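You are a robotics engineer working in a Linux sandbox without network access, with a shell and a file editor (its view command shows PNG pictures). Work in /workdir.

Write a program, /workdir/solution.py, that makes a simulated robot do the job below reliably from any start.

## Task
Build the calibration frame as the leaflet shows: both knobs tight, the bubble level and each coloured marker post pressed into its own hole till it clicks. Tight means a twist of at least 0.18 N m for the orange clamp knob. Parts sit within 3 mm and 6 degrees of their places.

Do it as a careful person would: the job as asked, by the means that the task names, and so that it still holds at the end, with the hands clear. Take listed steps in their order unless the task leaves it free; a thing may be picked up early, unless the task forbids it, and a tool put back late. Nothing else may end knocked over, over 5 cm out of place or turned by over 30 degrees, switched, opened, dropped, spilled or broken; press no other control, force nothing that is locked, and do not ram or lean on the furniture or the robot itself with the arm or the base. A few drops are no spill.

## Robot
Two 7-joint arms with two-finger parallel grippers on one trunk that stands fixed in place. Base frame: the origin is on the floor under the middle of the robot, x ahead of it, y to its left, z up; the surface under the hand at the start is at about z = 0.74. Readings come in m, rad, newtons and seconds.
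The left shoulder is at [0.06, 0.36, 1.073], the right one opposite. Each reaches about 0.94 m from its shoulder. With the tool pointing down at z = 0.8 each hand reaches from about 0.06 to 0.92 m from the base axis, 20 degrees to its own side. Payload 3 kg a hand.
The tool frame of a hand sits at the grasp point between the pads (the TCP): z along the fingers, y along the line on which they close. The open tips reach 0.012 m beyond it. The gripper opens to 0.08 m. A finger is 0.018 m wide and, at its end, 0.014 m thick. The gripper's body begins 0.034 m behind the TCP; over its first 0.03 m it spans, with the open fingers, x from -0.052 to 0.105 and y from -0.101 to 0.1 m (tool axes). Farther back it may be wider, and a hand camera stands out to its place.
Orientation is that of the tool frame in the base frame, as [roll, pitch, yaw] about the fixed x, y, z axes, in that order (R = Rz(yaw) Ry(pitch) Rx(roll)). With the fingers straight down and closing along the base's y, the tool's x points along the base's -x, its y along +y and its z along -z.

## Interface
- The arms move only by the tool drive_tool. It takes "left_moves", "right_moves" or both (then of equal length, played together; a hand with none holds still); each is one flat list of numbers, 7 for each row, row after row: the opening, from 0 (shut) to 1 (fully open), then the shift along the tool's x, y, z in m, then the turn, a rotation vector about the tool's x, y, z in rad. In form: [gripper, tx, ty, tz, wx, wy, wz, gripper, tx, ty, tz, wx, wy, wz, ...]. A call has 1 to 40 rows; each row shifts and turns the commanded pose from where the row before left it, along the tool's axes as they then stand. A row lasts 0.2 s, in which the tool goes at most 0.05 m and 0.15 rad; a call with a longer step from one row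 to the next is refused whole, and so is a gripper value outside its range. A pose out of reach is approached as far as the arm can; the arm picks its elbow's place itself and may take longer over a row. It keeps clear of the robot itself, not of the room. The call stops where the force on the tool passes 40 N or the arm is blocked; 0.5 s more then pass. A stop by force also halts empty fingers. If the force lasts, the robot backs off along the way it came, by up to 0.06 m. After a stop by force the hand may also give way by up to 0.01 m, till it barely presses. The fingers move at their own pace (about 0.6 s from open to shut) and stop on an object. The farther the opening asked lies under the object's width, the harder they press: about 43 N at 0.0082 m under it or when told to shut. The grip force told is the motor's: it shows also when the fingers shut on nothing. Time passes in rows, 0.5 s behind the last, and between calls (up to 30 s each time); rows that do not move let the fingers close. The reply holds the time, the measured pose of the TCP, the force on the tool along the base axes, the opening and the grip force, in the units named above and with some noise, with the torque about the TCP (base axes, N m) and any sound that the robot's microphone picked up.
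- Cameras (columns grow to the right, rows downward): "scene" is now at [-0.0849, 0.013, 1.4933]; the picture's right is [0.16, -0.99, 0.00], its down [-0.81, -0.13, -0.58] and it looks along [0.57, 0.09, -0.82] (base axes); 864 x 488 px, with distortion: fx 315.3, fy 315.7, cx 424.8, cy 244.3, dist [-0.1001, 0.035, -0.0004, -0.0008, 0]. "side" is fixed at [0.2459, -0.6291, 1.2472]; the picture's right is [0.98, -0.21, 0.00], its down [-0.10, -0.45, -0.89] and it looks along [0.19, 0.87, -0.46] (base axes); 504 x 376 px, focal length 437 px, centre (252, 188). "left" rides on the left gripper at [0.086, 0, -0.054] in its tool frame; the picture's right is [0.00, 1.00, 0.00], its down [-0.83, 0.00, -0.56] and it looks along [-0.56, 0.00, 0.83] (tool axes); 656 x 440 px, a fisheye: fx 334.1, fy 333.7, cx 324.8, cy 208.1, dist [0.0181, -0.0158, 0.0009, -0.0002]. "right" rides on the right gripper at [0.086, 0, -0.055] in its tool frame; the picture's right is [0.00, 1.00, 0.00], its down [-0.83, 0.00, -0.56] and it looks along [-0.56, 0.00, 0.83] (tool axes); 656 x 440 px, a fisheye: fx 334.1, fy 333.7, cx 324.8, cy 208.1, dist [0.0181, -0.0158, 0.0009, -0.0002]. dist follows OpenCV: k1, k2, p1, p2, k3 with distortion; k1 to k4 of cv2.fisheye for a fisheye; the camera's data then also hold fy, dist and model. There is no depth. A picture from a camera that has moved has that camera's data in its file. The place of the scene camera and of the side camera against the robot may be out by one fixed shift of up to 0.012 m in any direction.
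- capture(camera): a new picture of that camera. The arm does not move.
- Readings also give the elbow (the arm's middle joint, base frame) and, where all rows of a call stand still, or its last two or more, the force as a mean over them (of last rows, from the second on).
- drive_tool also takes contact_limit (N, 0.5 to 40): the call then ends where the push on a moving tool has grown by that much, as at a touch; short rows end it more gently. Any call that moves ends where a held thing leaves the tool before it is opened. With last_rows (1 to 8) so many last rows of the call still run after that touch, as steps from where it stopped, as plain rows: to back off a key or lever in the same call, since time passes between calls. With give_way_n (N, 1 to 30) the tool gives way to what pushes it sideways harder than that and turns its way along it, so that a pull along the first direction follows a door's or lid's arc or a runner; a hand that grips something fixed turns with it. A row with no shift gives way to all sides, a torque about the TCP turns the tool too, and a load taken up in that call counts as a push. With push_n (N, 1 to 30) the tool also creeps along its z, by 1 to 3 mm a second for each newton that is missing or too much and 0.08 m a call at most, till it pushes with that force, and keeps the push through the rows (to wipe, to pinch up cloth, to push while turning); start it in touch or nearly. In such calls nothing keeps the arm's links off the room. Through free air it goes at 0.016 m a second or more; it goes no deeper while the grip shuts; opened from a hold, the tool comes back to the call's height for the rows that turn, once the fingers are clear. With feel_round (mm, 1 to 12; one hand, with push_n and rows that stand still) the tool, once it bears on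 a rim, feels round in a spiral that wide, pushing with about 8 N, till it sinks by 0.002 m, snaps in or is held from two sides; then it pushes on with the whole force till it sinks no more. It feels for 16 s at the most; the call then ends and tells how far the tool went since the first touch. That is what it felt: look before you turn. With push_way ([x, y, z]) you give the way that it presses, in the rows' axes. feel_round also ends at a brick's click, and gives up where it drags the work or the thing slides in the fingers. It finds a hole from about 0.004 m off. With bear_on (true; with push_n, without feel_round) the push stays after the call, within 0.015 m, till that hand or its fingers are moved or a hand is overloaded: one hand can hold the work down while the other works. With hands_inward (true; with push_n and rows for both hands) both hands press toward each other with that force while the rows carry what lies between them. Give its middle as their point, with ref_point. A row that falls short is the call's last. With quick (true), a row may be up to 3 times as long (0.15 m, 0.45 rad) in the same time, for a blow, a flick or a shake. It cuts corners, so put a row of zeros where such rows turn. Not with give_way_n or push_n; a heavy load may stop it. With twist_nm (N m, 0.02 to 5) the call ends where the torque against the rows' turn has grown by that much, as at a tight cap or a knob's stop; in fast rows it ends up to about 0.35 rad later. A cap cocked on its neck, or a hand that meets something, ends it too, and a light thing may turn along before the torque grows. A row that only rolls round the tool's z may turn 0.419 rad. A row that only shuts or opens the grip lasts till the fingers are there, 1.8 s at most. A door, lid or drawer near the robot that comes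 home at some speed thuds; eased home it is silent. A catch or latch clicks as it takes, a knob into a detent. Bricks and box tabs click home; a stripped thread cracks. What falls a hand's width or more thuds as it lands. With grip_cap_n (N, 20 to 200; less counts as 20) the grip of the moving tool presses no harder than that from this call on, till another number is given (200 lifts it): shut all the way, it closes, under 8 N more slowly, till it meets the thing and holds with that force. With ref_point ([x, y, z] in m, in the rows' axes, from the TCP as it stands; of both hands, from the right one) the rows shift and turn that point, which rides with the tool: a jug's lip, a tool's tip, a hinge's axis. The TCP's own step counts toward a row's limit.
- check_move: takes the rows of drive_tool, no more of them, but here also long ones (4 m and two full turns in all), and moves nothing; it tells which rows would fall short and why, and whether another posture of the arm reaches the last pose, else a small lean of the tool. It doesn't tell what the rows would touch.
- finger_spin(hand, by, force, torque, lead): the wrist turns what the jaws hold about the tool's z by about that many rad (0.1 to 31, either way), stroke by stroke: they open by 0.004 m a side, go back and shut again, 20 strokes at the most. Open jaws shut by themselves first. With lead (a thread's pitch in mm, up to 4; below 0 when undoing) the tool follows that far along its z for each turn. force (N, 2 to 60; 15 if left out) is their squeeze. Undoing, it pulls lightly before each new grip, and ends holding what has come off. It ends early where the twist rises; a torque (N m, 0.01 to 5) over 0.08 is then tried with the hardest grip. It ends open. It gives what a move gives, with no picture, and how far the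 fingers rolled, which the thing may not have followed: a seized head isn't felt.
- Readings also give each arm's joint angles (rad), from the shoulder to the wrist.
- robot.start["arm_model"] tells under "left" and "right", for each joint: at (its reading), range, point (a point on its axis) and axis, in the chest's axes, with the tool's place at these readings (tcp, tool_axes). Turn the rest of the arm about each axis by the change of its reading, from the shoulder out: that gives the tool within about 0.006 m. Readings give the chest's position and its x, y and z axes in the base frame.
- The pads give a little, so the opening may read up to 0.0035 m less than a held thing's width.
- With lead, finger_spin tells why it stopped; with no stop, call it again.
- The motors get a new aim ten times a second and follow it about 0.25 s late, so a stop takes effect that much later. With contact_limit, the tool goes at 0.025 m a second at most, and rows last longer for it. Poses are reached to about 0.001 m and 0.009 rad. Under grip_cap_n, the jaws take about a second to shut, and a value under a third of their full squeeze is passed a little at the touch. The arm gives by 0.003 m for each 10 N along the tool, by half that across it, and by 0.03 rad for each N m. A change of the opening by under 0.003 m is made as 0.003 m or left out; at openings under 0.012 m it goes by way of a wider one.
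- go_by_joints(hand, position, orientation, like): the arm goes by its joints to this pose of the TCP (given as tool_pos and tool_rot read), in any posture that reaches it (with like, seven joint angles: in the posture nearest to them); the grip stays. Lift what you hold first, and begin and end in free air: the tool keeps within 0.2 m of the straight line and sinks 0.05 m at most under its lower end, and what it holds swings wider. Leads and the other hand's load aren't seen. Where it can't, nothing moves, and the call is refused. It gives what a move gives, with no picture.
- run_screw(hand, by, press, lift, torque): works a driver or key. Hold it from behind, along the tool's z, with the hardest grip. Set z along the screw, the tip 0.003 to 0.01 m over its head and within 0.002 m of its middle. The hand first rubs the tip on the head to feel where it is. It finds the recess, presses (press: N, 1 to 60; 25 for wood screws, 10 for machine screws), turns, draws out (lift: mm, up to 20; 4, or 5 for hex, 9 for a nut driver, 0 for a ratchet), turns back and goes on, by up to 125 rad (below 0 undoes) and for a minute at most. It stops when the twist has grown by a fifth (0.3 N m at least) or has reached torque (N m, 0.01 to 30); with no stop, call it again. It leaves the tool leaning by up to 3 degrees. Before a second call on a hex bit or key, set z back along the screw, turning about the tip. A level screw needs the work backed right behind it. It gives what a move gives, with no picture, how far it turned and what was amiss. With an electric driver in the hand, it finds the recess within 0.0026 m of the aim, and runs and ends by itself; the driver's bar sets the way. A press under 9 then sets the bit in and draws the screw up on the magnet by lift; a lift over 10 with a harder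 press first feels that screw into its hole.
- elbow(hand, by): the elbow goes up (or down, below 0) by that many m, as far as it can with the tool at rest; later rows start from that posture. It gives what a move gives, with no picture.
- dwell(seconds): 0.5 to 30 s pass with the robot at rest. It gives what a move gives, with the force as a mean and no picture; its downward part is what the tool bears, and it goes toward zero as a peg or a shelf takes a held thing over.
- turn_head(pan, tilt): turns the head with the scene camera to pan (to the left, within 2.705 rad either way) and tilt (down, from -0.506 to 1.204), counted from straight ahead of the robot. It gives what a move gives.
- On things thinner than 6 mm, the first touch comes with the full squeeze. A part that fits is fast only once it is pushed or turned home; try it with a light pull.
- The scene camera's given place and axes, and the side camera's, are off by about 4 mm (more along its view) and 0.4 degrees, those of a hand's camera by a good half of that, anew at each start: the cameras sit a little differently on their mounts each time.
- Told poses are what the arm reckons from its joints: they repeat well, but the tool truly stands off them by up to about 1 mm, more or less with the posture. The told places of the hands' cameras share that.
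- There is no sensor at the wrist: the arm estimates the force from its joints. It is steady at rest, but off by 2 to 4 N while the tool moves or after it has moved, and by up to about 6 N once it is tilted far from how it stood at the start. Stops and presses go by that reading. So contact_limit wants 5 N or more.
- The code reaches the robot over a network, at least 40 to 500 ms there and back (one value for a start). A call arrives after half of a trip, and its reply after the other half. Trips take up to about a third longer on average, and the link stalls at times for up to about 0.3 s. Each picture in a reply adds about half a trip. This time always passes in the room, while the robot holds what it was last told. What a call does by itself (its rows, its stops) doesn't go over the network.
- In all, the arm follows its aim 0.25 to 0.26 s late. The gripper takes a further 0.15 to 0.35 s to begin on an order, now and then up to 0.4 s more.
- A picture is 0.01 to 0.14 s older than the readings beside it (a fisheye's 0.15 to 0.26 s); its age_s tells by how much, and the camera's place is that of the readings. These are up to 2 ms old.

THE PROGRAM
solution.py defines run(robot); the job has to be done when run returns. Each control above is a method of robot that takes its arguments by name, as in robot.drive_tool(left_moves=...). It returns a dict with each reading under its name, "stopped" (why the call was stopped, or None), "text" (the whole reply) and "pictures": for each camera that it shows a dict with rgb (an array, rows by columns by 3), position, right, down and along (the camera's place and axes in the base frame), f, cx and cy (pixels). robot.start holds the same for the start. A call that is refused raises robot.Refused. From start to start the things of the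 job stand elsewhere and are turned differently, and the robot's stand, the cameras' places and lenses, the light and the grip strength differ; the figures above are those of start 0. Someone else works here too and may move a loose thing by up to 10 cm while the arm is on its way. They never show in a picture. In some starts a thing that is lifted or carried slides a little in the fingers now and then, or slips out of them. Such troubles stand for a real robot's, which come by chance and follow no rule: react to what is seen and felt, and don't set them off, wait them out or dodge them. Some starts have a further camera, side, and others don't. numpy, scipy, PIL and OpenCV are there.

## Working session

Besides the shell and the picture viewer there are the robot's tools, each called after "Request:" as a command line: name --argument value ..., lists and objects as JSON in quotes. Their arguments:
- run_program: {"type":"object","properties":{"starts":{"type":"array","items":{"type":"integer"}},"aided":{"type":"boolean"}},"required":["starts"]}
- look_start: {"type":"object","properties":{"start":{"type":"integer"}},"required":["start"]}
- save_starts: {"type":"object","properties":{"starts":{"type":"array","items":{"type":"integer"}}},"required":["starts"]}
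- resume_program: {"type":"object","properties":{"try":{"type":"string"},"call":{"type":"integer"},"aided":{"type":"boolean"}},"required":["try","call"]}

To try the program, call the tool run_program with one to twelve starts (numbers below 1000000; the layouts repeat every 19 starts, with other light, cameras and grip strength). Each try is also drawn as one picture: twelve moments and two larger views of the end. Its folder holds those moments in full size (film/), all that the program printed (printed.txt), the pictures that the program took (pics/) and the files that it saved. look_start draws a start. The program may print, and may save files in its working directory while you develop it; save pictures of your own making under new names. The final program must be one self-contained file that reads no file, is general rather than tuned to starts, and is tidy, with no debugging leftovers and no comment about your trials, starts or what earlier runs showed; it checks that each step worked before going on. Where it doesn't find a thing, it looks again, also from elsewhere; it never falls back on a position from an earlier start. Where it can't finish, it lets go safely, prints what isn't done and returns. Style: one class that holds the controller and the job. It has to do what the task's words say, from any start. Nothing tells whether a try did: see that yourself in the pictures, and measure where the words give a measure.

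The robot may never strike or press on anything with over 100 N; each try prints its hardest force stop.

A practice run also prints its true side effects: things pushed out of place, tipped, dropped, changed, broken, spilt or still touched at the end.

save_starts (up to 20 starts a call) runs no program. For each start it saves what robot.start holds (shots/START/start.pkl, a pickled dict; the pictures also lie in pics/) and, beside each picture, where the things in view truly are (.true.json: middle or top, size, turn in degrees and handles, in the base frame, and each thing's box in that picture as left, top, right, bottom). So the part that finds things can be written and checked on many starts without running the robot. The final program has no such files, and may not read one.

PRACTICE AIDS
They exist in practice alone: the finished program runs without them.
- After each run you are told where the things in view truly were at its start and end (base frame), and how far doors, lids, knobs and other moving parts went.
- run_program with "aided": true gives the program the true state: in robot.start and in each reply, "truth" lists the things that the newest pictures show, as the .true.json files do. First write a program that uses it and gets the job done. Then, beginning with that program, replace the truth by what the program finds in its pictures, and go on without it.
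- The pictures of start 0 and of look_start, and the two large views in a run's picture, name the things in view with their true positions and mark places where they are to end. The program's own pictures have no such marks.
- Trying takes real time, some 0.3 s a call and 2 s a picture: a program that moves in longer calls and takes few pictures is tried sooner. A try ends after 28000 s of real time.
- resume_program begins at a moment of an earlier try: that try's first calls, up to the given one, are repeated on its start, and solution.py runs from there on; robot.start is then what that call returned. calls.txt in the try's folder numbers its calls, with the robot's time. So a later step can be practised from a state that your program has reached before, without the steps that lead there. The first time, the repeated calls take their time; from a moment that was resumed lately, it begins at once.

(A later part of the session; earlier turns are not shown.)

```bash
cd /workdir; cat dev/b_vision.py
```

```text
# ---------------------------------------------------------------- pictures

FOUND, EXPECTED = 0.48, 0.27

# What falls off across the edge of a thing of this colour.
EDGES = {
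    "bright": lambda r, g, b, level: np.maximum.reduce([r, g, b]) * (3 * level + 0.06),
    "black": lambda r, g, b, level: -level,
    "dark": lambda r, g, b, level: -np.sqrt(level),
    "grey": lambda r, g, b, level: 2 * (b - r),
    "white": lambda r, g, b, level: 2 * (b - r) + 1.5 * np.minimum(level, 0.3),
    "red": lambda r, g, b, level: 2 * (r - g),
    "orange": lambda r, g, b, level: 2 * (r - b),
    "wood": lambda r, g, b, level: 2 * (r - b),
    "yellow": lambda r, g, b, level: -6 * b,
    "lime": lambda r, g, b, level: 2 * (g - b),
    "green": lambda r, g, b, level: 3 * (g - r),
    "blue": lambda r, g, b, level: 2 * (b - r)}

# From 0 to 1, how much a tone looks like this colour.
COLOURS = {
    "table": lambda r, g, b, level: ramp(abs(b - r + 0.045) + abs(g - 1 / 3), 0.125, 0.09) * ramp(level, 0.12, 0.25),
    "black": lambda r, g, b, level: ramp(level, 0.2, 0.08),
    "grey": lambda r, g, b, level: (ramp(b - r, 0.035, 0.08) * ramp(b, 0.65, 0.55) * ramp(g, 0.38, 0.34)
                                    * ramp(level, 0.08, 0.2)),
    "white": lambda *tone: np.maximum(COLOURS["grey"](*tone), 0.65 * COLOURS["table"](*tone)),
    "red": lambda r, g, b, level: ramp(r - g, 0.25, 0.45) * ramp(g, 0.22, 0.17),
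    "orange": lambda r, g, b, level: (ramp(r - g, 0.12, 0.24) * ramp(g, 0.32, 0.29) * ramp(g, 0.13, 0.18)
                                      * ramp(level, 0.03, 0.07)),
    "wood": lambda r, g, b, level: ramp(r - b, 0.12, 0.2) * ramp(abs(g - 0.335), 0.06, 0.035),
    "yellow": lambda r, g, b, level: ramp(g - b, 0.15, 0.28) * ramp(r - g, 0, 0.05) * ramp(g, 0.355, 0.385),
    "lime": lambda r, g, b, level: (ramp(g - r, 0.02, 0.1) * ramp(r - b, -0.02, 0.04)
                                    * ramp(level + 2 * np.maximum(g - r - 0.1, 0), 0.25, 0.45)),
    "green": lambda r, g, b, level: ramp(g - r, 0.15, 0.3) * ramp(g - b, 0.08, 0.2) * ramp(r, 0.3, 0.25),
    "blue": lambda r, g, b, level: ramp(b - g, 0.18, 0.35)}


def project(view, points):
    """Pixels of base-frame points in a fisheye view."""
    local = (points - view.eye[:3, 3]) @ view.eye[:3, :3]
    radius = norm(local[..., :2]) + 1e-12
    angle = np.arctan2(radius, local[..., 2])
    bent = angle * np.polyval(view.lens, np.minimum(angle * angle, 2))
    return local[..., :2] * (bent / radius)[..., None] * view.focal + view.middle


def rays_of(view, pixels):
    offset = (pixels - view.middle) / view.focal
    bent = angle = norm(offset) + 1e-12
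    for _ in range(4):
        angle = bent / np.polyval(view.lens, angle * angle)
    rays = np.concatenate([offset * (np.sin(angle) / bent)[..., None], np.cos(angle)[..., None]], -1)
    return rays @ view.eye[:3, :3].T


def sample(image, pixels, how=cv2.INTER_LINEAR):
    places = pixels.astype(np.float32).reshape(len(pixels), -1, 2)
    return cv2.remap(image, places, None, how).reshape(pixels.shape[:-1] + image.shape[2:])


def tones(view, pixels, how=cv2.INTER_LINEAR):
    """The shares of red, green and blue and the brightness at the pixels, told against the table top."""
    light = np.maximum(np.moveaxis(sample(view.light, pixels, how), -1, 0), 0)
    level = (light[0] + light[1] + light[2]) / 3
    return *((light + 0.02) / (3 * level + 0.06)), level


def free_pixels(view, blockers):
    """1 where the view reaches the table's level past the blockers, else 0."""
    rows, columns = view.size
    pixels = np.stack(np.meshgrid(np.arange(0, columns, 4), np.arange(0, rows, 4)), -1) + 1.5
    eye, rays = view.eye[:3, 3], rays_of(view, pixels)
    points = eye + rays * ((TABLE - eye[2]) / np.minimum(rays[..., 2], -0.05))[..., None]
    free = ~hidden(points, eye, blockers, 0.002) & (norm(pixels - view.middle) < 1.02 * view.focal[0])
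    return cv2.resize(free.astype(np.float32), (columns, rows), interpolation=cv2.INTER_NEAREST)


def table_colour(pixels):
    """The commonest colour among the brighter pixels."""
    pixels = pixels[pixels.mean(1) >= 0.25 * np.percentile(pixels.mean(1), 90)] + 1e-4
    tint = np.log(pixels[:, ::2] / pixels[:, 1:2])
    middle = np.median(tint, 0)
    for reach in (0.25, 0.15, 0.1):
        gaps = norm(tint - middle)
        near = gaps <= max(reach, gaps.min())
        middle = np.median(tint[near], 0)
    return np.median(pixels[near], 0)


def eye_of(picture):
    return pose(picture["position"], np.stack([picture[key] for key in ("right", "down", "along")], 1))


def make_view(picture, fix, blockers, table=None):
    """A hand camera's picture with its geometry and with its colours told against the table top."""
    view = SimpleNamespace(eye=eye_of(picture) @ fix, blockers=blockers, size=picture["rgb"].shape[:2],
                           focal=np.array([picture["f"], picture["fy"]]), lens=[*picture["dist"][::-1], 1.0],
                           middle=np.array([picture["cx"], picture["cy"]]) - 0.5)
    view.free = free_pixels(view, view.blockers)
    light = cv2.GaussianBlur((picture["rgb"].astype(np.float32) / 255) ** 2.2, (0, 0), 0.7)
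    view.table = table_colour(light[::4, ::4][view.free[::4, ::4] > 0]) if table is None else table
    view.light = light / view.table
    return view


def solids_of(poses, without=None):
    return [(frame, SHAPES[name].solids) for name, frame in poses.items() if name != without]


def masked(views, poses):
    """The views without the pixels that these things cover."""
    return [changed(view, free=view.free * free_pixels(view, solids_of(poses))) for view in views]


# ---------------------------------------------------------------- searching by colour

def shown(views, probe, frames, blockers=()):
    """The share of a probe's visible points that look as they should, for each of the frames."""
    count, heights = probe.points.shape[:2]
    points = carry(frames, probe.points.reshape(-1, 3)).reshape(-1, count, heights, 3)
    total = weight = 0
    for view in views:
        pixels = project(view, points)
        if probe.test == "step":
            value = ramp(EDGES[probe.colour](*tones(view, pixels)) @ (1, -1), 0.03, 0.09)
        else:
            value = COLOURS[probe.colour](*tones(view, pixels)).min(-1)
        free = (sample(view.free, pixels) * ~hidden(points, view.eye[:3, 3], blockers, 0.001)).min(-1)
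        total = total + (free * (1 - value if probe.test == "lacks" else value)).sum(-1)
        weight = weight + free.sum(-1)
    return (total + (0.06 if probe.test == "lacks" else 0.03) * count) / (weight + 0.12 * count)


def likeness(views, name, frames, others=None):
    """From 0 to 1, how well the part's colours match the pictures at each of the frames."""
    blockers = solids_of(others or {}, name)
    body, second, *rest = (shown(views, probe, frames, blockers) for probe in SHAPES[name].probes)
    if name in ARMS:
        return np.sqrt(body * rest[0]) * second * (0.6 + 0.4 * np.mean(rest[1:], 0))
    return body * np.prod([second, *rest], 0) ** (1 / (1 + len(rest)))


def poses_of(states, rest):
    """Poses from rows of x, y, z, yaw, pitch and roll."""
    frames = flat(*states[:, :3].T)
    frames[:, :3, :3] = Rotation.from_euler("ZYX", states[:, 3:]).as_matrix()
    return frames @ rest


def search(views, name, cells, perched=False):
    """The likeliest poses of a thing over these cells: at rest on the table, or perched on something."""
    shape, found = SHAPES[name], []
    key = shape.probes[0]._replace(points=shape.probes[0].points[:1])
    size = norm(np.ptp(cloud(name), axis=0))
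    pitch = np.clip(size / 20, 0.005, 0.015)
    yaws = np.arange(0, 2 * np.pi, min(3 * pitch / size, 0.26))
    if name in KNOBS or name == "level":
        yaws = np.zeros(1)
    elif name in LEAFLETS:
        yaws = np.linspace(-0.7, 0.7, 15)
    turn = 2 * pitch / size
    steps = grid((0, -pitch, pitch), (0, -pitch, pitch), [0], (0, -turn, turn) if len(yaws) > 1 else [0], [0], [0])
    turns, rises, scales = grid(yaws, [0], [0]), np.zeros(1), (1, 0.7, 0.5, 0.3, 0.15)
    if perched:
        steps = np.random.default_rng(0).normal(size=(200, 6)) * (np.arange(200) > 0)[:, None]
        steps *= (pitch / 2, pitch / 2, pitch / 2, turn * (len(yaws) > 1), turn, 0.2 * (name not in POSTS))
        turns, rises, scales = grid(yaws, (0, -0.25, 0.25), [0]), 0.008 * np.arange(5), np.geomspace(1, 0.15, 10)
    for rest in shape.rests + [SAME] * (perched and name in POSTS):
        anchor = carry(rest, key.points[0, 0])
        rest, spots = moved(rest, -anchor), np.vstack([cells + (anchor[2] + rise) * EZ for rise in rises])
        heat = np.concatenate([shown(views, key, flat(*part.T) @ rest) for part in np.array_split(spots, 4 * len(rises))])
        seeds = spots[np.argsort(-heat)[:np.count_nonzero(heat > 0.3)]]
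        seeds = seeds[np.sort(np.unique(np.round(seeds / pitch), axis=0, return_index=True)[1])[:500]]
        if not len(seeds):
            continue
        states = np.c_[np.repeat(seeds, len(turns), 0), np.tile(turns, (len(seeds), 1))]
        some = views[::1 + (len(states) * len(views) > 40000)]
        scores = np.concatenate([likeness(some, name, poses_of(states[first:first + 8000], rest))
                                 for first in range(0, len(states), 8000)])
        for _ in range(6):
            state = states[scores.argmax()]
            scores[(norm(states[:, :2] - state[:2]) < 3 * pitch) & (np.abs(wrap(states[:, 3] - state[3])) < 0.5)] = -1
            for scale in scales:
                tries = state + scale * steps
                values = likeness(views, name, poses_of(tries, rest))
                state = tries[values.argmax()]
            found.append((values.max(), poses_of(state[None], rest)[0]))
    return [frame for _, frame in sorted(found, key=lambda entry: -entry[0])[:3]]


# ---------------------------------------------------------------- fitting edges

def silhouette(solid, eye):
    """The outline of one solid as seen from the eye, all in the frame of its part."""
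    sight, half, marks = eye - solid.centre, solid.half, []
    if solid.kind == "ball":
        axis, slant = unit(sight), min(half[0] / norm(sight), 1)
        across = unit(np.cross(axis, np.eye(3)[np.abs(axis).argmin()]))
        ring = spokes(36) @ np.stack([across, np.cross(axis, across), axis])
        outward = ring * np.sqrt(1 - slant ** 2) + axis * slant
        return [Mark(solid.colour, solid.centre + half[0] * outward, np.cross(axis, ring), outward)]
    if solid.kind == "rod":
        facing = np.arctan2(sight[1], sight[0])
        wide = np.arccos(min(half[0] / (norm(sight[:2]) + 1e-9), 1))
        for end in (-1, 1):
            limits = (wide, 2 * np.pi - wide) if end * sight[2] > half[2] else (-wide, wide)
            ring = spokes(int(np.ptp(limits) * 5) + 1, *np.add(limits, facing))
            rim = circle(solid.colour, solid.centre + end * half[2] * EZ, half[0], ring)
            marks.append(rim._replace(outward=unit(ring + end * EZ)))
            if wide > 0.3:
                outward = spokes(1, facing + end * wide, facing + end * wide)[0]
                middle = solid.centre + half[0] * outward
                marks.append(line(solid.colour, middle - half[2] * EZ, middle + half[2] * EZ, outward))
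        return marks
    for axis, signs in product(range(3), product((-1, 1), repeat=2)):
        others = [axis - 1, axis - 2]
        if (sight[others] * signs > half[others]).sum() == 1:
            outward = np.zeros(3)
            outward[others] = signs
            middle, reach = solid.centre + outward * half, np.eye(3)[axis] * (half - 0.002)
            marks.append(line(solid.colour, middle - reach, middle + reach, unit(outward)))
    return marks


def visible_edges(name, eye):
    """The marks and outlines of a part that its own body neither hides nor backs."""
    shape, marks = SHAPES[name], []
    for mark in shape.marks:
        if name in LEAFLETS or eye[2] > mark.points[0, 2]:
            above = [solid for solid in shape.solids if solid.centre[2] - solid.half[2] > mark.points[0, 2] - 1e-6]
            marks.append((mark, ~hidden(mark.points, eye, [(SAME, above if name == "corner" else [])])))
    for solid in shape.solids:
        for mark in silhouette(solid, eye) if solid.colour else []:
            keep = np.ones(len(mark.points), bool)
            for other in shape.solids:
                near, far = span(other, eye, mark.points - eye, 0.0008)
                contrasts = other.kind == "ball" and solid.colour != "white"
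                keep &= (near >= far) | (other is solid) | (contrasts & (near > 1))
            marks.append((mark, keep))
    return [Mark(mark.colour, *(part[keep] for part in mark[1:])) for mark, keep in marks if keep.any()]


def find_edges(view, name, frame, reach, blockers):
    """Pairs each visible edge point of the part with the strongest step across it in the picture.

    Each row holds the point, its gap from the step in pixels, how that gap grows as the point
    moves, the step's strength and the number of its colour.
    """
    rows, steps = [np.zeros((0, 9))], np.arange(-reach - 2, reach + 2.01, 0.5)
    for mark in visible_edges(name, carry(inverse(frame), view.eye[:3, 3])):
        points = carry(frame, mark.points)
        pixels, *shifted = project(view, points + 1e-4 * np.eye(4, 3, -1)[:, None])
        flow = np.stack([(other - pixels) / 1e-4 for other in shifted], -1)
        along, outward = ((flow @ (ways @ frame[:3, :3].T)[..., None])[..., 0] for ways in mark[2:])
        normals = unit(along)[:, ::-1] * (1, -1)
        normals *= np.sign((normals * outward).sum(1, keepdims=True))
        across = pixels[:, None] + steps[:, None] * normals[:, None]
        profile = EDGES[mark.colour](*tones(view, across, cv2.INTER_CUBIC))
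        slope = -2 * gaussian_filter1d(profile, 1.5, axis=1, order=1)[:, 3:-3]
        best = (slope * (1 - 0.4 * (steps[3:-3] / reach) ** 2))[:, 1:-1].argmax(1) + 1
        before, top, after = (slope[np.arange(len(best)), best + k] for k in (-1, 0, 1))
        peak = np.clip(0.25 * (before - after) / np.minimum(before - 2 * top + after, -1e-9), -1, 1)
        strength = 0.7 * ramp(top, 0.008, 0.05) if mark.colour in ("grey", "white") else ramp(top, 0.008, 0.1)
        inside = (pixels > 4).all(1) & (pixels < np.array(view.size[::-1]) - 5).all(1)
        inside &= norm(pixels - view.middle) < 1.02 * view.focal[0]
        rows.append(np.c_[points, -steps[3:-3][best] - peak, (normals[:, None] @ flow)[:, 0], strength,
                          np.full(len(best), list(EDGES).index(mark.colour))][inside])
    rows = np.vstack(rows)
    return rows[~hidden(rows[:, :3], view.eye[:3, 3], view.blockers + blockers)]


def motion_slopes(edges, centre):
    """How the edges' gaps grow with a shift of their part and with a turn of it about the centre."""
    return np.hstack([edges[:, 4:7], np.cross(edges[:, :3] - centre, edges[:, 4:7])])


def solve(edges, slopes, state, slack, reach):
    """One robust least-squares step; each colour's edges may also lie a little in or out."""
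    kinds = edges[:, 8:] == np.unique(edges[:, 8])
    gaps, slopes = edges[:, 3] - slopes @ state, np.hstack([slopes, kinds])
    values, prior = np.r_[state, np.zeros(kinds.shape[1])], np.eye(slopes.shape[1]) / 0.4 ** 2
    prior[:len(state), :len(state)] = np.linalg.inv(slack)
    for scale in np.geomspace(reach, max(0.5, reach / 6), 6):
        weighted = slopes.T * edges[:, 7] / (1 + ((gaps + slopes @ values) / scale) ** 2)
        values = np.linalg.solve(weighted @ slopes + prior, -weighted @ gaps)
    return values[:len(state)], (np.abs(gaps + slopes @ values) < 1.2) & (edges[:, 7] > 0.15)


def displaced(frame, centre, state):
    return pose(centre + state[:3], state[3:]) @ pose(-centre) @ frame


def spread(shifts, turns, axes=SAME[:3, :3]):
    """The covariance of a pose that may shift and turn by so much along and about the axes."""
    both = np.kron(np.eye(2), axes)
    return both @ np.diag(np.square([*shifts, *turns])) @ both.T


RESTING = spread((0.004, 0.004, 0.0002), (0.002, 0.002, 0.08))
PERCHED = spread([0.004] * 3, [0.08] * 3)


def align(views, parts, others, slack=RESTING, centre=None, reaches=(10, 5, 3, 2)):
    """Moves the parts as one onto their edges; gives how well these match, up to 1, and the new poses."""
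    if centre is None:
        centre = np.mean([carry(frame, middle_of(name)) for name, frame in parts.items()], 0)
    state, good, poses = np.zeros(6), [False], parts
    for reach in reaches:
        edges = np.vstack([find_edges(view, name, frame, reach, solids_of(others | poses, name))
                           for view in views for name, frame in poses.items()])
        if len(edges) < 12:
            break
        state, good = solve(edges, motion_slopes(edges, centre + state[:3]), state, slack, reach)
        poses = {name: displaced(frame, centre, state) for name, frame in parts.items()}
    return 0.4 + 0.6 * ramp(np.mean(good), 0.1, 0.7), poses


def fit(views, parts, others, trust=0.0, **options):
    """Aligns the parts; gives a score up to 1 and their new poses. Edges alone can score as much as the trust."""
    match, poses = align(views, parts, others, **options)
    colours = max(likeness(views, name, frame[None], others | poses)[0] for name, frame in poses.items())
    return match * (trust + (1 - trust) * colours), poses


def held_fit(views, name, start, slack, centre):
    """The score and pose of a part in the fingers, which may show in front of them."""
    match, poses = align(views, {name: start}, {}, slack, centre, (7, 4, 2, 2))
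    whole = [changed(view, free=np.ones_like(view.free)) for view in views]
    shares = [shown(whole, probe, poses[name][None], views[0].blockers)[0]
              for probe in SHAPES[name].probes if probe.test == "has"]
    return match ** 2 * (0.2 + 0.8 * np.mean(shares)), poses[name]


def play_of(name, tool, play=None):
    """How far a held part may be off: by play across and along the fingers and in pitch about the pads."""
    usual = (0.0006, 0.0006, 0.04 if by_ball(name) else 0.008) if name in POSTS else (0.0008, 0.0015, 0.03)
    across, along, pitch = play or usual
    return spread((across, 0.0005, along), (0.005, pitch, 0.005), tool[:3, :3])


def find_held(views, name, tool, expected, slack):
    """Looks for a held part that may have slid down in the pads or swung down about them."""
    pad = carry(tool, PAD)
    lever = np.cross(EZ, carry(expected, middle_of(name)) - pad) @ tool[:3, 1]
    swings = (0, 0.06, 0.12) if name in ARMS else np.arange(0, 1.1, 0.15) if abs(lever) > 0.008 else [0]
    fits = []
    for slide, swing in product((0, 0.004, 0.008), swings):
        start = displaced(expected, pad, np.r_[-slide * EZ, np.sign(lever) * swing * tool[:3, 1]])
        score, frame = held_fit(views, name, start, slack, pad)
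        fits.append((score - 10 * slide - 0.05 * swing, frame))
    return max(fits, key=lambda entry: entry[0])


def best_fit(views, name, starts, others, **options):
    """The score and pose of the best among the fits from these starts."""
    fits = [fit(views, {name: start}, others, **options) for start in starts]
    score, poses = max(fits, key=lambda entry: entry[0], default=(0, {}))
    return score, poses.get(name)


def find(views, name, cells, others, perched=False):
    """The pose of a thing over these cells, clear of the others, or None."""
    alike = {other: frame for other, frame in others.items() if SHAPES[other].probes[0].colour == SHAPES[name].probes[0].colour
             or other in LEAFLETS}
    starts = search(masked(views, alike if perched else others), name, cells, perched)
    score, frame = best_fit(views, name, starts, others, slack=PERCHED if perched else RESTING)
    return frame if score > FOUND else None


def calibrate(views, poses):
    """The error of a hand camera's mount that makes its views agree on the hand's pads and on the resting parts."""
    names = list(poses)
    centres = [carry(poses[name], middle_of(name)) for name in names]
    slack = np.kron(np.eye(len(names) + 1), RESTING)
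    slack[:6, :6] = spread((0.002, 0.002, 0.004), [0.005] * 3)
    state, eyes = np.zeros(len(slack)), [view.eye for view in views]
    for reach in (22, 12, 6, 4, 2, 2):
        found, slopes = [], []
        for view in views:
            pads = find_edges(changed(view, blockers=[]), "pads", view.tool @ DOWN, reach, [])
            for k, name in enumerate([None, *names] if reach < 10 else [None]):
                own, edges = slice(6 * k, 6 * k + 6), pads
                if name:
                    frame = displaced(poses[name], centres[k - 1], state[own])
                    edges = find_edges(view, name, frame, reach, solids_of(poses, name))
                rows = np.zeros((len(edges), len(state)))
                rows[:, own] = motion_slopes(edges, centres[k - 1])
                rows[:, :6] = -motion_slopes(edges, view.eye[:3, 3]) @ np.kron(np.eye(2), view.eye[:3, :3])
                found.append(edges)
                slopes.append(rows)
        state, _ = solve(np.vstack(found), np.vstack(slopes), state, slack, reach)
        for view, eye in zip(views, eyes):
            view.eye = eye @ pose(state[:3], state[3:6])
    return pose(state[:3], state[3:6])


# ---------------------------------------------------------------- the table top

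CELL, ORIGIN, EXTENT = 0.005, np.array([0.15, -0.85]), (200, 340)
CELLS = np.c_[ORIGIN + CELL * grid(*map(np.arange, EXTENT)), np.full(np.prod(EXTENT), TABLE)]


def bare_share(views):
    """For each cell, the share of the views that show bare table there; NaN where none shows it."""
    total = weight = 0
    for view in views:
        pixels = project(view, CELLS.reshape(*EXTENT, 3))
        free = sample(view.free, pixels)
        total, weight = total + free * COLOURS["table"](*tones(view, pixels)), weight + free
    return total / np.where(weight > 0.5, weight, np.nan)


def opened(mask, size):
    return cv2.morphologyEx(mask.astype(np.uint8), cv2.MORPH_OPEN, np.ones((size, size)))


def table_depth(views):
    """How far each cell lies inside the table's outline."""
    contours, _ = cv2.findContours(opened(bare_share(views) > 0.7, 5), cv2.RETR_EXTERNAL, cv2.CHAIN_APPROX_SIMPLE)
    top = np.zeros(EXTENT, np.uint8)
    if contours:
        cv2.fillConvexPoly(top, cv2.convexHull(max(contours, key=cv2.contourArea)), 1)
    return CELL * distance_transform_edt(top)


def cell_of(points, pitch=CELL):
    index = np.rint((points[..., :2] - ORIGIN) / pitch).astype(int)
    return tuple(np.clip(index[..., axis], 0, round(EXTENT[axis] * CELL / pitch) - 1) for axis in (0, 1))


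def distances(poses, above=0.0):
    """For each cell, how far it is from whatever of these things stands higher than so much."""
    empty = np.ones(EXTENT, bool)
    empty[0, 0] = False
    for name, frame in poses.items():
        points = carry(frame, cloud(name))
        empty[cell_of(points[points[:, 2] > TABLE + above])] = False
    return CELL * distance_transform_edt(empty)


def seated_fit(views, name, seat, others):
    """The score and pose of a part on its seat; a knob may still be up on its thread."""
    slack, start = RESTING, seat
    if name in KNOBS:
        slack, start = spread((0.0007, 0.0007, 0.005), [0.005] * 3), moved(seat, THREAD / 2 * EZ)
    score, frame = best_fit(views, name, [start], others, slack=slack, reaches=(7, 4, 2))
    return score * (norm(carry(frame, middle_of(name)) - carry(start, middle_of(name))) < 0.007), frame


def find_corner(views, cells, others, placed):
    """The pose of the corner piece, or None. Once arms cover it, they lead the way to it."""
    clear, arms, fits = masked(views, others), [arm for arm in ARMS if arm in placed], [(FOUND, None)]
    starts = search(clear, "corner", cells)
    starts += [frame @ inverse(seat_of(arm)) for arm in arms for frame in search(clear, arm, cells) if is_upright(frame)]
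    for start in starts:
        score, frame = best_fit(views, "corner", [start], others | assembled(start, placed))
        whole = others | assembled(frame, placed)
        if score > EXPECTED / 2:
            fits.append((score + sum(seated_fit(views, arm, whole[arm], whole)[0] for arm in arms), frame))
    return max(fits, key=lambda entry: entry[0])[1]


def take_stock(views, placed):
    """Everything the views show: the things' poses, which placed parts are on their seats, the table and clutter."""
    poses, depth = {}, table_depth(views)
    cells = CELLS[(depth.ravel() > 0) & (CELLS[:, 0] < 1.0) & (CELLS[:, 1] > -0.62)]
    scene = SimpleNamespace(poses=poses, fitted=[], depth=depth)

    def note(name, frame):
        if frame is not None:
            poses[name] = frame

    back = CELLS[np.abs(CELLS[:, 0] - 0.8) < 0.22]
    for name in LEAFLETS:
        note(name, find(views, name, back, poses))
        if name in poses:
            back = back[norm(back - poses[name][:3, 3]) > 0.35]
            x, y, _ = carry(inverse(poses[name] @ inverse(SHAPES[name].rests[0])), cells).T
            cells = cells[(x < 0) | (np.abs(y) > 0.22)]
    note("rack", find(views, "rack", cells, poses))
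    for perched in (False, True, True):
        if "corner" not in poses:
            note("corner", find_corner(views, cells, poses, placed))
        if "corner" not in poses and perched:
            note("corner", find(views, "corner", cells, poses, perched))
        for name in [name for name in PARTS if (name in placed or name in KNOBS) and name not in scene.fitted]:
            if "corner" in poses and KNOBS.get(name, base_of(name)) in ("corner", *scene.fitted):
                expected = assembled(poses["corner"], placed) | poses
                score, frame = seated_fit(views, name, poses[base_of(name)] @ seat_of(name), expected)
                if score > EXPECTED:
                    poses[name] = frame
                    scene.fitted.append(name)
        for name in POSTS:
            if name not in poses and "rack" in poses:
                holes = [poses["rack"] @ pose((x, 0, RACK_TOP - PIN)) for x in RACK_HOLES]
                score, frame = best_fit(views, name, holes, poses, reaches=(4, 2))
                note(name, frame if score > EXPECTED else None)
        for name in PARTS:
            note(name, None if name in poses else find(views, name, cells, poses, perched))
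        if {"corner", *PARTS} <= set(poses):
            break
    strange = (bare_share(masked(views, poses)) < 0.3) & (depth > 0.02) & (distances(poses) > 0.025)
    scene.clutter = opened(strange, 3)
    return scene
```

```bash
cd /workdir; cat dev/c_plan.py
```

```text
# ---------------------------------------------------------------- grips

Grip = namedtuple("Grip", "tools width opening fits cost upright", defaults=[True])
Plan = namedtuple("Plan", "cost picker grip pick placer place")

SPINS = np.arange(24) * np.pi / 12
TILTS = (0.0, 0.26, -0.26, 0.52, -0.44, 0.78)
STROKE_SPINS = 4
PLAY, WIDEST = 0.014, 0.08
NO_PLAN = Plan(np.inf, None, None, None, None, None)


def low_tools(x, floor, yaws, tilt):
    """Tool poses that pinch above x with the fingertips at the floor's height."""
    height = floor + 0.004 * np.cos(tilt) + 0.009 * abs(np.sin(tilt))
    return flat(x, 0, height, yaws) @ DOWN @ pose(turn=tilt * EY) @ pose(-0.008 * EZ)


def lying_grips(name):
    """A lying post is handed over by its collar. Its ball, ends and pin serve to lay it elsewhere."""
    length, level = POSTS[name][2], inverse(SHAPES[name].rests[0])
    places = [(0.0145, 0, 0.0146, play, TILTS, cost) for play, cost in ((PLAY, 0), (0.008, 1))]
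    places += [(length - BALL, off, 2 * BALL, PLAY, TILTS, 1) for off in (0, -0.4, 0.4)]
    places += [(length / 2, np.pi / 2, length, min(PLAY, WIDEST - length), TILTS, 1.5)] * (length < WIDEST - 0.008)
    places += [(-0.001, off, 0.0056, 0.009, TILTS[:5], 4) for off in (0, -0.25, 0.25)]
    return [Grip(level @ low_tools(x, 0.0015, [yaw + flip], tilt), width, width + play,
                 x == 0.0145 and flip == tilt == 0, cost + abs(tilt), False)
            for x, yaw, width, play, tilts, cost in places for flip in (0, np.pi) for tilt in tilts]


def upright_grips(name):
    """An upright post is held by its stem under the ball, or by the ball if the stem is too short."""
    ball_height = POSTS[name][2] - BALL
    height, width, tilts = ball_height - 0.021, 0.008, TILTS[:5]
    if by_ball(name):
        height, width, tilts = ball_height, 2 * BALL, TILTS[:1]
    return [Grip(flat(0, 0, height, SPINS) @ DOWN @ pose(turn=tilt * EY) @ pose(-0.0035 * EZ),
                 width, 2 * BALL + PLAY, True, 4 * abs(tilt)) for tilt in tilts]


def side_grips(name):
    """An arm on its side is taken far from its holes, where the other hand will take it over; that may be at a foot."""
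    low = 0.0 if ARMS[name][0] < 0.19 else PLATE
    return [Grip(inverse(rest) @ moved(low_tools(0.168, 0.005, [yaw], away * tilt), carry(rest, (low + BAR_TOP) / 2 * EZ) * EY),
                 BAR_TOP - low, BAR_TOP - low + PLAY, True, 1 + tilt, False)
            for rest in SHAPES[name].rests[1:] for yaw, away in ((0, 1), (np.pi, -1)) for tilt in (0, 0.26, 0.52)]


@lru_cache(None)
def grips_of(name, upright=True):
    """The ways to hold a part; a grip's tool poses, in the part's frame, differ by spins of a round part."""
    if name in POSTS:
        return upright_grips(name) if upright else lying_grips(name)
    if name == "corner":
        return [Grip(low_tools(0, PLATE + 0.0018, [yaw], tilt), 0.037, 0.037 + PLAY, True, 8 * abs(tilt))
                for yaw in (-np.pi / 4, 3 * np.pi / 4) for tilt in TILTS[:4]]
    if name in ARMS and not upright:
        return side_grips(name)
    if name in ARMS:
        return [Grip(low_tools(x, PLATE + 0.0018, [yaw], tilt), 0.026, 0.026 + PLAY, x < 0.09 and tilt < 0.6, 3 * abs(tilt))
                for x in (0.078, 0.125) for yaw in (0, np.pi) for tilt in TILTS]
    floor, width = (0.0135, 0.026) if name == "level" else (0.0025, WHEEL)
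    return [Grip(low_tools(0, 0.0025 if tilt else floor, SPINS, tilt), width, width + PLAY, tilt == 0, abs(tilt))
            for tilt in TILTS]


# ---------------------------------------------------------------- reach and clearance

FINE = 0.0025
CLUTTER_HEIGHT = 0.08
ON_SITE = 0.012
SHOULDERS = {hand: np.array([0.06, 0.36 * SIDE[hand], 1.073]) for hand in HANDS}
PARKED = {hand: pose((0.3, 0.55 * SIDE[hand], 1.1)) @ DOWN for hand in HANDS}


def posture(hand, tools):
    """For tool poses: the distance from shoulder to wrist, the last joint's twist and the tool's heading."""
    along = tools[..., :3, 2]
    arm = tools[..., :3, 3] - 0.207 * along - SHOULDERS[hand]
    outward = arm * (1, 1, 0)
    outward = unit(outward - along * (outward * along).sum(-1, keepdims=True))
    twist = np.arctan2(*(-(outward * tools[..., :3, axis]).sum(-1) for axis in (1, 0)))
    twist = wrap(twist + SIDE[hand] * np.pi / 4)
    return norm(arm - 0.088 * outward), twist, twist + np.arctan2(arm[..., 1], arm[..., 0])


@lru_cache(None)
def hand_cloud(opening):
    fingers = [skin(solid, 0.007) for solid in finger_solids(opening)]
    return np.vstack(fingers + [skin(solid, 0.02, 0.003) for solid in PALM + CAMERA])


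def relief(scene, without=()):
    """Two height maps of what stands on the table: with a narrow and with a wide margin."""
    heights = np.kron(scene.clutter, np.full((2, 2), CLUTTER_HEIGHT)).astype(np.float32)
    for name, frame in scene.poses.items():
        if name not in without:
            points = carry(frame, cloud(name))
            np.maximum.at(heights, cell_of(points, FINE), (points[:, 2] - TABLE).astype(np.float32))
    return [TABLE + cv2.dilate(heights + np.float32(above) * (heights > 0), cv2.getStructuringElement(shape, (size, size)))
            for shape, size, above in ((cv2.MORPH_RECT, 3, 0.001), (cv2.MORPH_ELLIPSE, 11, 0.006))]


def intrusion(heights, frames, points):
    """How deep the points of each frame reach into the height map."""
    points = carry(frames, points)
    return (heights[cell_of(points, FINE)] - points[..., 2]).max(-1)


def effort(scene, maps, hand, tools, opening, watched=None):
    """What speaks against each tool pose; infinite where the hand can't get there."""
    stretch, twist, _ = posture(hand, tools)
    cost = 2 * ramp(stretch, 0.66, 0.708) + (twist / 2.6) ** 4 + ramp(-SIDE[hand] * tools[:, 1, 3], 0, 0.3)
    cost[(np.abs(stretch - 0.504) > 0.204) | (np.abs(twist) > 2.6)] = np.inf
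    for heights, penalty in zip(maps, (np.inf, 1.5)):
        possible = np.flatnonzero(np.isfinite(cost))
        cost[possible[intrusion(heights, tools[possible], hand_cloud(opening)) > 0]] += penalty
    if watched is not None:
        sight = watched + np.linspace(0.1, 1, 20)[:, None, None] * (carry(tools, (0.086, 0, -0.075)) - watched)
        cost += (maps[1][cell_of(sight, FINE)] > sight[..., 2]).any(0)
    for tried_hand, tried in scene.failures:
        if tried_hand == hand:
            cost += 3 * ((norm(tools[:, :3, 3] - tried[:3, 3]) < 0.02) & (norm(tools[:, :3, 0] - tried[:3, 0]) < 0.4))
    return cost


def best_tool(scene, maps, hand, name, frame, grip, sweep=0):
    """The cost and the best spin of a grip on a part at this pose, with room to turn by so many spins."""
    watched = carry(frame, 0.02 * EZ if name in POSTS else middle_of(name) + 0.01 * EZ)
    costs = effort(scene, maps, hand, frame @ grip.tools, grip.opening, watched)
    costs = np.mean([np.roll(costs, k) for k in range(sweep + 1)], 0)
    return costs.min(), grip.tools[costs.argmin()]


# ---------------------------------------------------------------- plans

def cheapest(plans):
    return min([NO_PLAN, *plans], key=lambda plan: plan.cost)


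def picks_of(scene, name, fitting=False):
    """The feasible ways to take a part from where it is, as (cost, hand, grip, tool)."""
    frame, maps = scene.poses[name], relief(scene, [name])
    for grip, hand in product(grips_of(name, is_upright(frame)), HANDS):
        if grip.fits or not fitting:
            cost, tool = best_tool(scene, maps, hand, name, frame, grip)
            if np.isfinite(cost):
                yield cost + grip.cost, hand, grip, tool


def turns_over(grip):
    """Whether a post held like this can be passed to the other hand."""
    return grip.fits and (not grip.upright or grip.cost == 0)


def plan_carry(scene, name, picks, goal, without=(), sweep=0):
    """The best way to bring a part to the goal; a post changes hands if it has to stand up or lie down."""
    maps, plans = relief(scene, [name, *without]), []
    for pick_cost, picker, grip, pick in picks:
        placer, final = picker, grip
        if is_upright(goal) != grip.upright:
            placer, final = OTHER[picker], grips_of(name, not grip.upright)[0]
        if final is grip or turns_over(grip):
            cost, place = best_tool(scene, maps, placer, name, goal, final, sweep)
            plans.append(Plan(pick_cost + cost, picker, grip, pick, placer, place))
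    return cheapest(plans)


def plan_meeting(scene, name, tools):
    """A pose for a part at which the hands, with these tool poses in its frame, lean towards each other."""
    left, right = (tools[hand][:3, 2] for hand in HANDS)
    across, up, maps = unit(right - left), -unit(left + right), relief(scene, [name])
    places = grid(np.arange(0.42, 0.68, 0.03), np.arange(-0.15, 0.25, 0.03), TABLE + np.arange(0.09, 0.24, 0.02))
    frames = flat(*places.T) @ pose(turn=np.stack([np.cross(across, up), across, up])) @ pose(-middle_of(name) * EX)
    others = {other: frame for other, frame in scene.poses.items() if other != name}
    costs = 12 * places[:, 2] + 6 * ramp(scene.depth[cell_of(places)], 0.15, 0.03) + 2 * np.abs(places[:, 1])
    costs += 1.5 * ramp(distances(others)[cell_of(places)], 0.07, 0)
    costs += sum(effort(scene, maps, hand, moved(frames @ tools[hand], -0.015 * EZ), 0.04) for hand in HANDS)
    costs[intrusion(maps[1], frames, cloud(name, 0.02)) > -0.015] = np.inf
    if np.isinf(costs.min()):
        raise RuntimeError(f"there is no room to pass the {name} from hand to hand")
    return frames[costs.argmin()]


def plan_fit(scene, name, picks=None):
    """The best way to bring a part straight to its seat."""
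    picks = picks_of(scene, name, fitting=True) if picks is None else picks
    seat = scene.poses[base_of(name)] @ seat_of(name)
    return plan_carry(scene, name, picks, seat, ("corner", KNOBS.get(name)), STROKE_SPINS * (name in KNOBS))


def with_pose(scene, poses):
    return changed(scene, poses=scene.poses | poses)


def best_apart(states, costs, count, apart):
    """The cheapest (x, y, yaw) states that are not close to each other."""
    for _ in range(count):
        if np.isfinite(costs.min()):
            state = states[costs.argmin()]
            near = norm(states[:, :2] - state[:2]) + 0.15 * np.abs(wrap(states[:, 2] - state[2])) < apart
            yield costs.min(), state
            costs = np.where(near, np.inf, costs)


def plan_aside(scene, name, picks):
    """A free place on the table from which a part can be fitted, and the way to lay it there."""
    rest, whole = SHAPES[name].rests[0], assembled(scene.site)
    others = {other: frame for other, frame in scene.poses.items() if other != name}
    room = np.minimum.reduce([distances(others), distances(whole), scene.depth - 0.02,
                              CELL * distance_transform_edt(scene.clutter == 0)])
    states = grid(np.arange(0.3, 0.85, 0.02), np.arange(-0.5, 0.6, 0.02), SPINS[::3 if name in (*ARMS, *POSTS) else 24])
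    frames = flat(states[:, 0], states[:, 1], TABLE, states[:, 2]) @ rest
    free, middles = room[cell_of(carry(frames, cloud(name, 0.03)))].min(1), carry(frames, middle_of(name))
    tall = distances(others | whole, 0.05)[cell_of(middles)]
    costs = np.where(free < 0.025, np.inf, 3 * ramp(free, 0.06, 0.025) + 2 * ramp(tall, 0.13, 0.05) + strain(middles))
    costs += 2 * norm(middles - scene.poses[name][:3, 3])
    options, built = [(NO_PLAN, None)], {part: whole[part] for part in ("corner", *PARTS[:PARTS.index(name)])}
    for cost, (x, y, yaw) in best_apart(states, costs, 24, 0.07):
        spot = flat(x, y, TABLE, yaw) @ rest
        plan = plan_carry(scene, name, picks, spot)
        if np.isfinite(plan.cost):
            onward = min(plan_fit(with_pose(scene, built | {name: spot}), name).cost, 20)
            options.append((plan._replace(cost=cost + plan.cost + onward), spot))
    return min(options, key=lambda option: option[0].cost)


def strain(points):
    """How hard it is for the farther of the two hands to get to the points."""
    farther = np.max([norm((points - shoulder)[..., :2]) for shoulder in SHOULDERS.values()], 0)
    return np.square(ramp(farther, 0.62, 1.02)) * 4


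def plan_tightening(scene):
    """One hand holds the long arm's end while the other turns the knobs: (cost, holder, hold, tools by knob)."""
    options, arm = [(np.inf, None, None, None)], scene.poses["long arm"]
    holds = np.vstack([low_tools(0.228, PLATE + 0.0018, [yaw], tilt)
                       for yaw, tilt in ((0, 0.44), (0, 0.7), (np.pi, -0.26), (np.pi, -0.44), (0, -0.44), (np.pi, 0.7))])
    maps, share = relief(scene, ("corner", *ARMS, *KNOBS)), np.linspace(0, 1, 20)[:, None]
    for holder in HANDS:
        turner = OTHER[holder]
        turns = {knob: best_tool(scene, maps, turner, knob, scene.poses[knob], grips_of(knob)[0], STROKE_SPINS)
                 for knob in KNOBS}
        lanes = cKDTree(np.vstack([(1 - share) * scene.poses[knob][:2, 3] + share * end[:2] for knob in KNOBS
                                   for end in (SHOULDERS[turner], PARKED[turner][:2, 3])]))
        for hold, cost in zip(holds, effort(scene, maps, holder, arm @ holds, 2 * BAR_HALF + PLAY)):
            forearm = (1 - share) * carry(arm @ hold, -0.22 * EZ) + share * SHOULDERS[holder]
            gap = min(lanes.query(carry(arm @ hold, hand_cloud(0.04))[::3, :2])[0].min() - 0.12,
                      lanes.query(forearm[:, :2])[0].min() - 0.17)
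            if gap > 0:
                cost += 2 * ramp(gap, 0.02, 0) + sum(turn[0] for turn in turns.values())
                options.append((cost, holder, hold, {knob: turn[1] for knob, turn in turns.items()}))
    return min(options, key=lambda option: option[0])


@lru_cache(None)
def footprint(name):
    """Points in the corner's frame that must be clear of this part before it is its turn."""
    earlier = assembled(SAME, [arm for arm in ARMS if PARTS.index(arm) < PARTS.index(name)])
    points = [carry(frame, cloud(part, 0.02)) for part, frame in earlier.items()]
    jaws = grid((0.07, 0.085, 0.228), (-0.04, -0.027, 0.027, 0.04), [0])
    points += [carry(earlier[arm], jaws[jaws[:, 0] < ARMS[arm][0]]) for arm in ARMS if arm in earlier]
    return np.unique(np.round(np.vstack(points) * (1, 1, 0), 3), axis=0)


def in_the_way(scene, name, sites, margin):
    """Whether a loose part lies where the frame is to be, for each of these poses of the corner."""
    return distances({name: scene.poses[name]})[cell_of(carry(sites, footprint(name)))].min(-1) < margin


def site_cost(scene, site):
    """What it takes to build the frame with the corner at this pose, step by step."""
    cost, whole = 0.0, assembled(site)
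    gone = {name: pose((2, 2, TABLE)) for name in PARTS if in_the_way(scene, name, site, 0.018)}
    if gap_between(site, scene.poses["corner"]) > ON_SITE:
        cost += plan_carry(with_pose(scene, gone), "corner", picks_of(scene, "corner"), site).cost
    scene = with_pose(scene, gone | {"corner": site})
    for name in PARTS:
        if np.isinf(cost):
            break
        step = plan_fit(scene, name).cost
        if np.isinf(step):
            step = plan_fit(scene, name, [(4, hand, grips_of(name)[0], None) for hand in HANDS]).cost
            if name not in gone:
                step += 6 * (name in POSTS and is_upright(scene.poses[name])) + 6 * (not any(picks_of(scene, name)))
        scene = with_pose(scene, {name: whole[name]})
        cost += step + (plan_tightening(scene)[0] if name == "second knob" else 0)
    return cost


def plan_site(scene):
    """Where to put the corner piece so that the frame can be built with the least trouble."""
    corner = scene.poses["corner"]
    states = np.vstack([[*corner[:2, 3], yaw_of(corner)], grid(np.arange(0.32, 0.8, 0.015), np.arange(-0.15, 0.45, 0.015), SPINS)])
    sites = flat(states[:, 0], states[:, 1], TABLE, states[:, 2])
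    fixed = {name: frame for name, frame in scene.poses.items() if name in (*LEAFLETS, "rack")}
    room = np.minimum.reduce([distances(fixed), scene.depth - 0.01, CELL * distance_transform_edt(scene.clutter == 0)])
    work = carry(sites, np.array([frame[:3, 3] for name, frame in assembled(SAME).items() if name not in ARMS]))
    costs = strain(work).sum(1) / 2 + ramp(distances(scene.poses, 0.07)[cell_of(work)], 0.13, 0.06).sum(1)
    costs += 3 * ramp(np.abs(np.cos(states[:, 2])), 0.6, 1) + 3 * norm(states[:, :2] - corner[:2, 3])
    costs[room[cell_of(carry(sites, footprint("level")))].min(1) < 0.02] = np.inf
    keep = np.isfinite(costs)
    for name in PARTS:
        costs[keep] += 4 * in_the_way(scene, name, sites[keep], 0.018)
    costs[0] -= 1
    best = (np.inf, None)
    for rank, (_, (x, y, yaw)) in enumerate(best_apart(states, costs, 60, 0.045)):
        if rank >= 12 and np.isfinite(best[0]):
            break
        site = flat(x, y, TABLE, yaw)
        best = min(best, (site_cost(scene, site) + 3 * norm(site[:3, 3] - corner[:3, 3]), site), key=lambda entry: entry[0])
    return best
```

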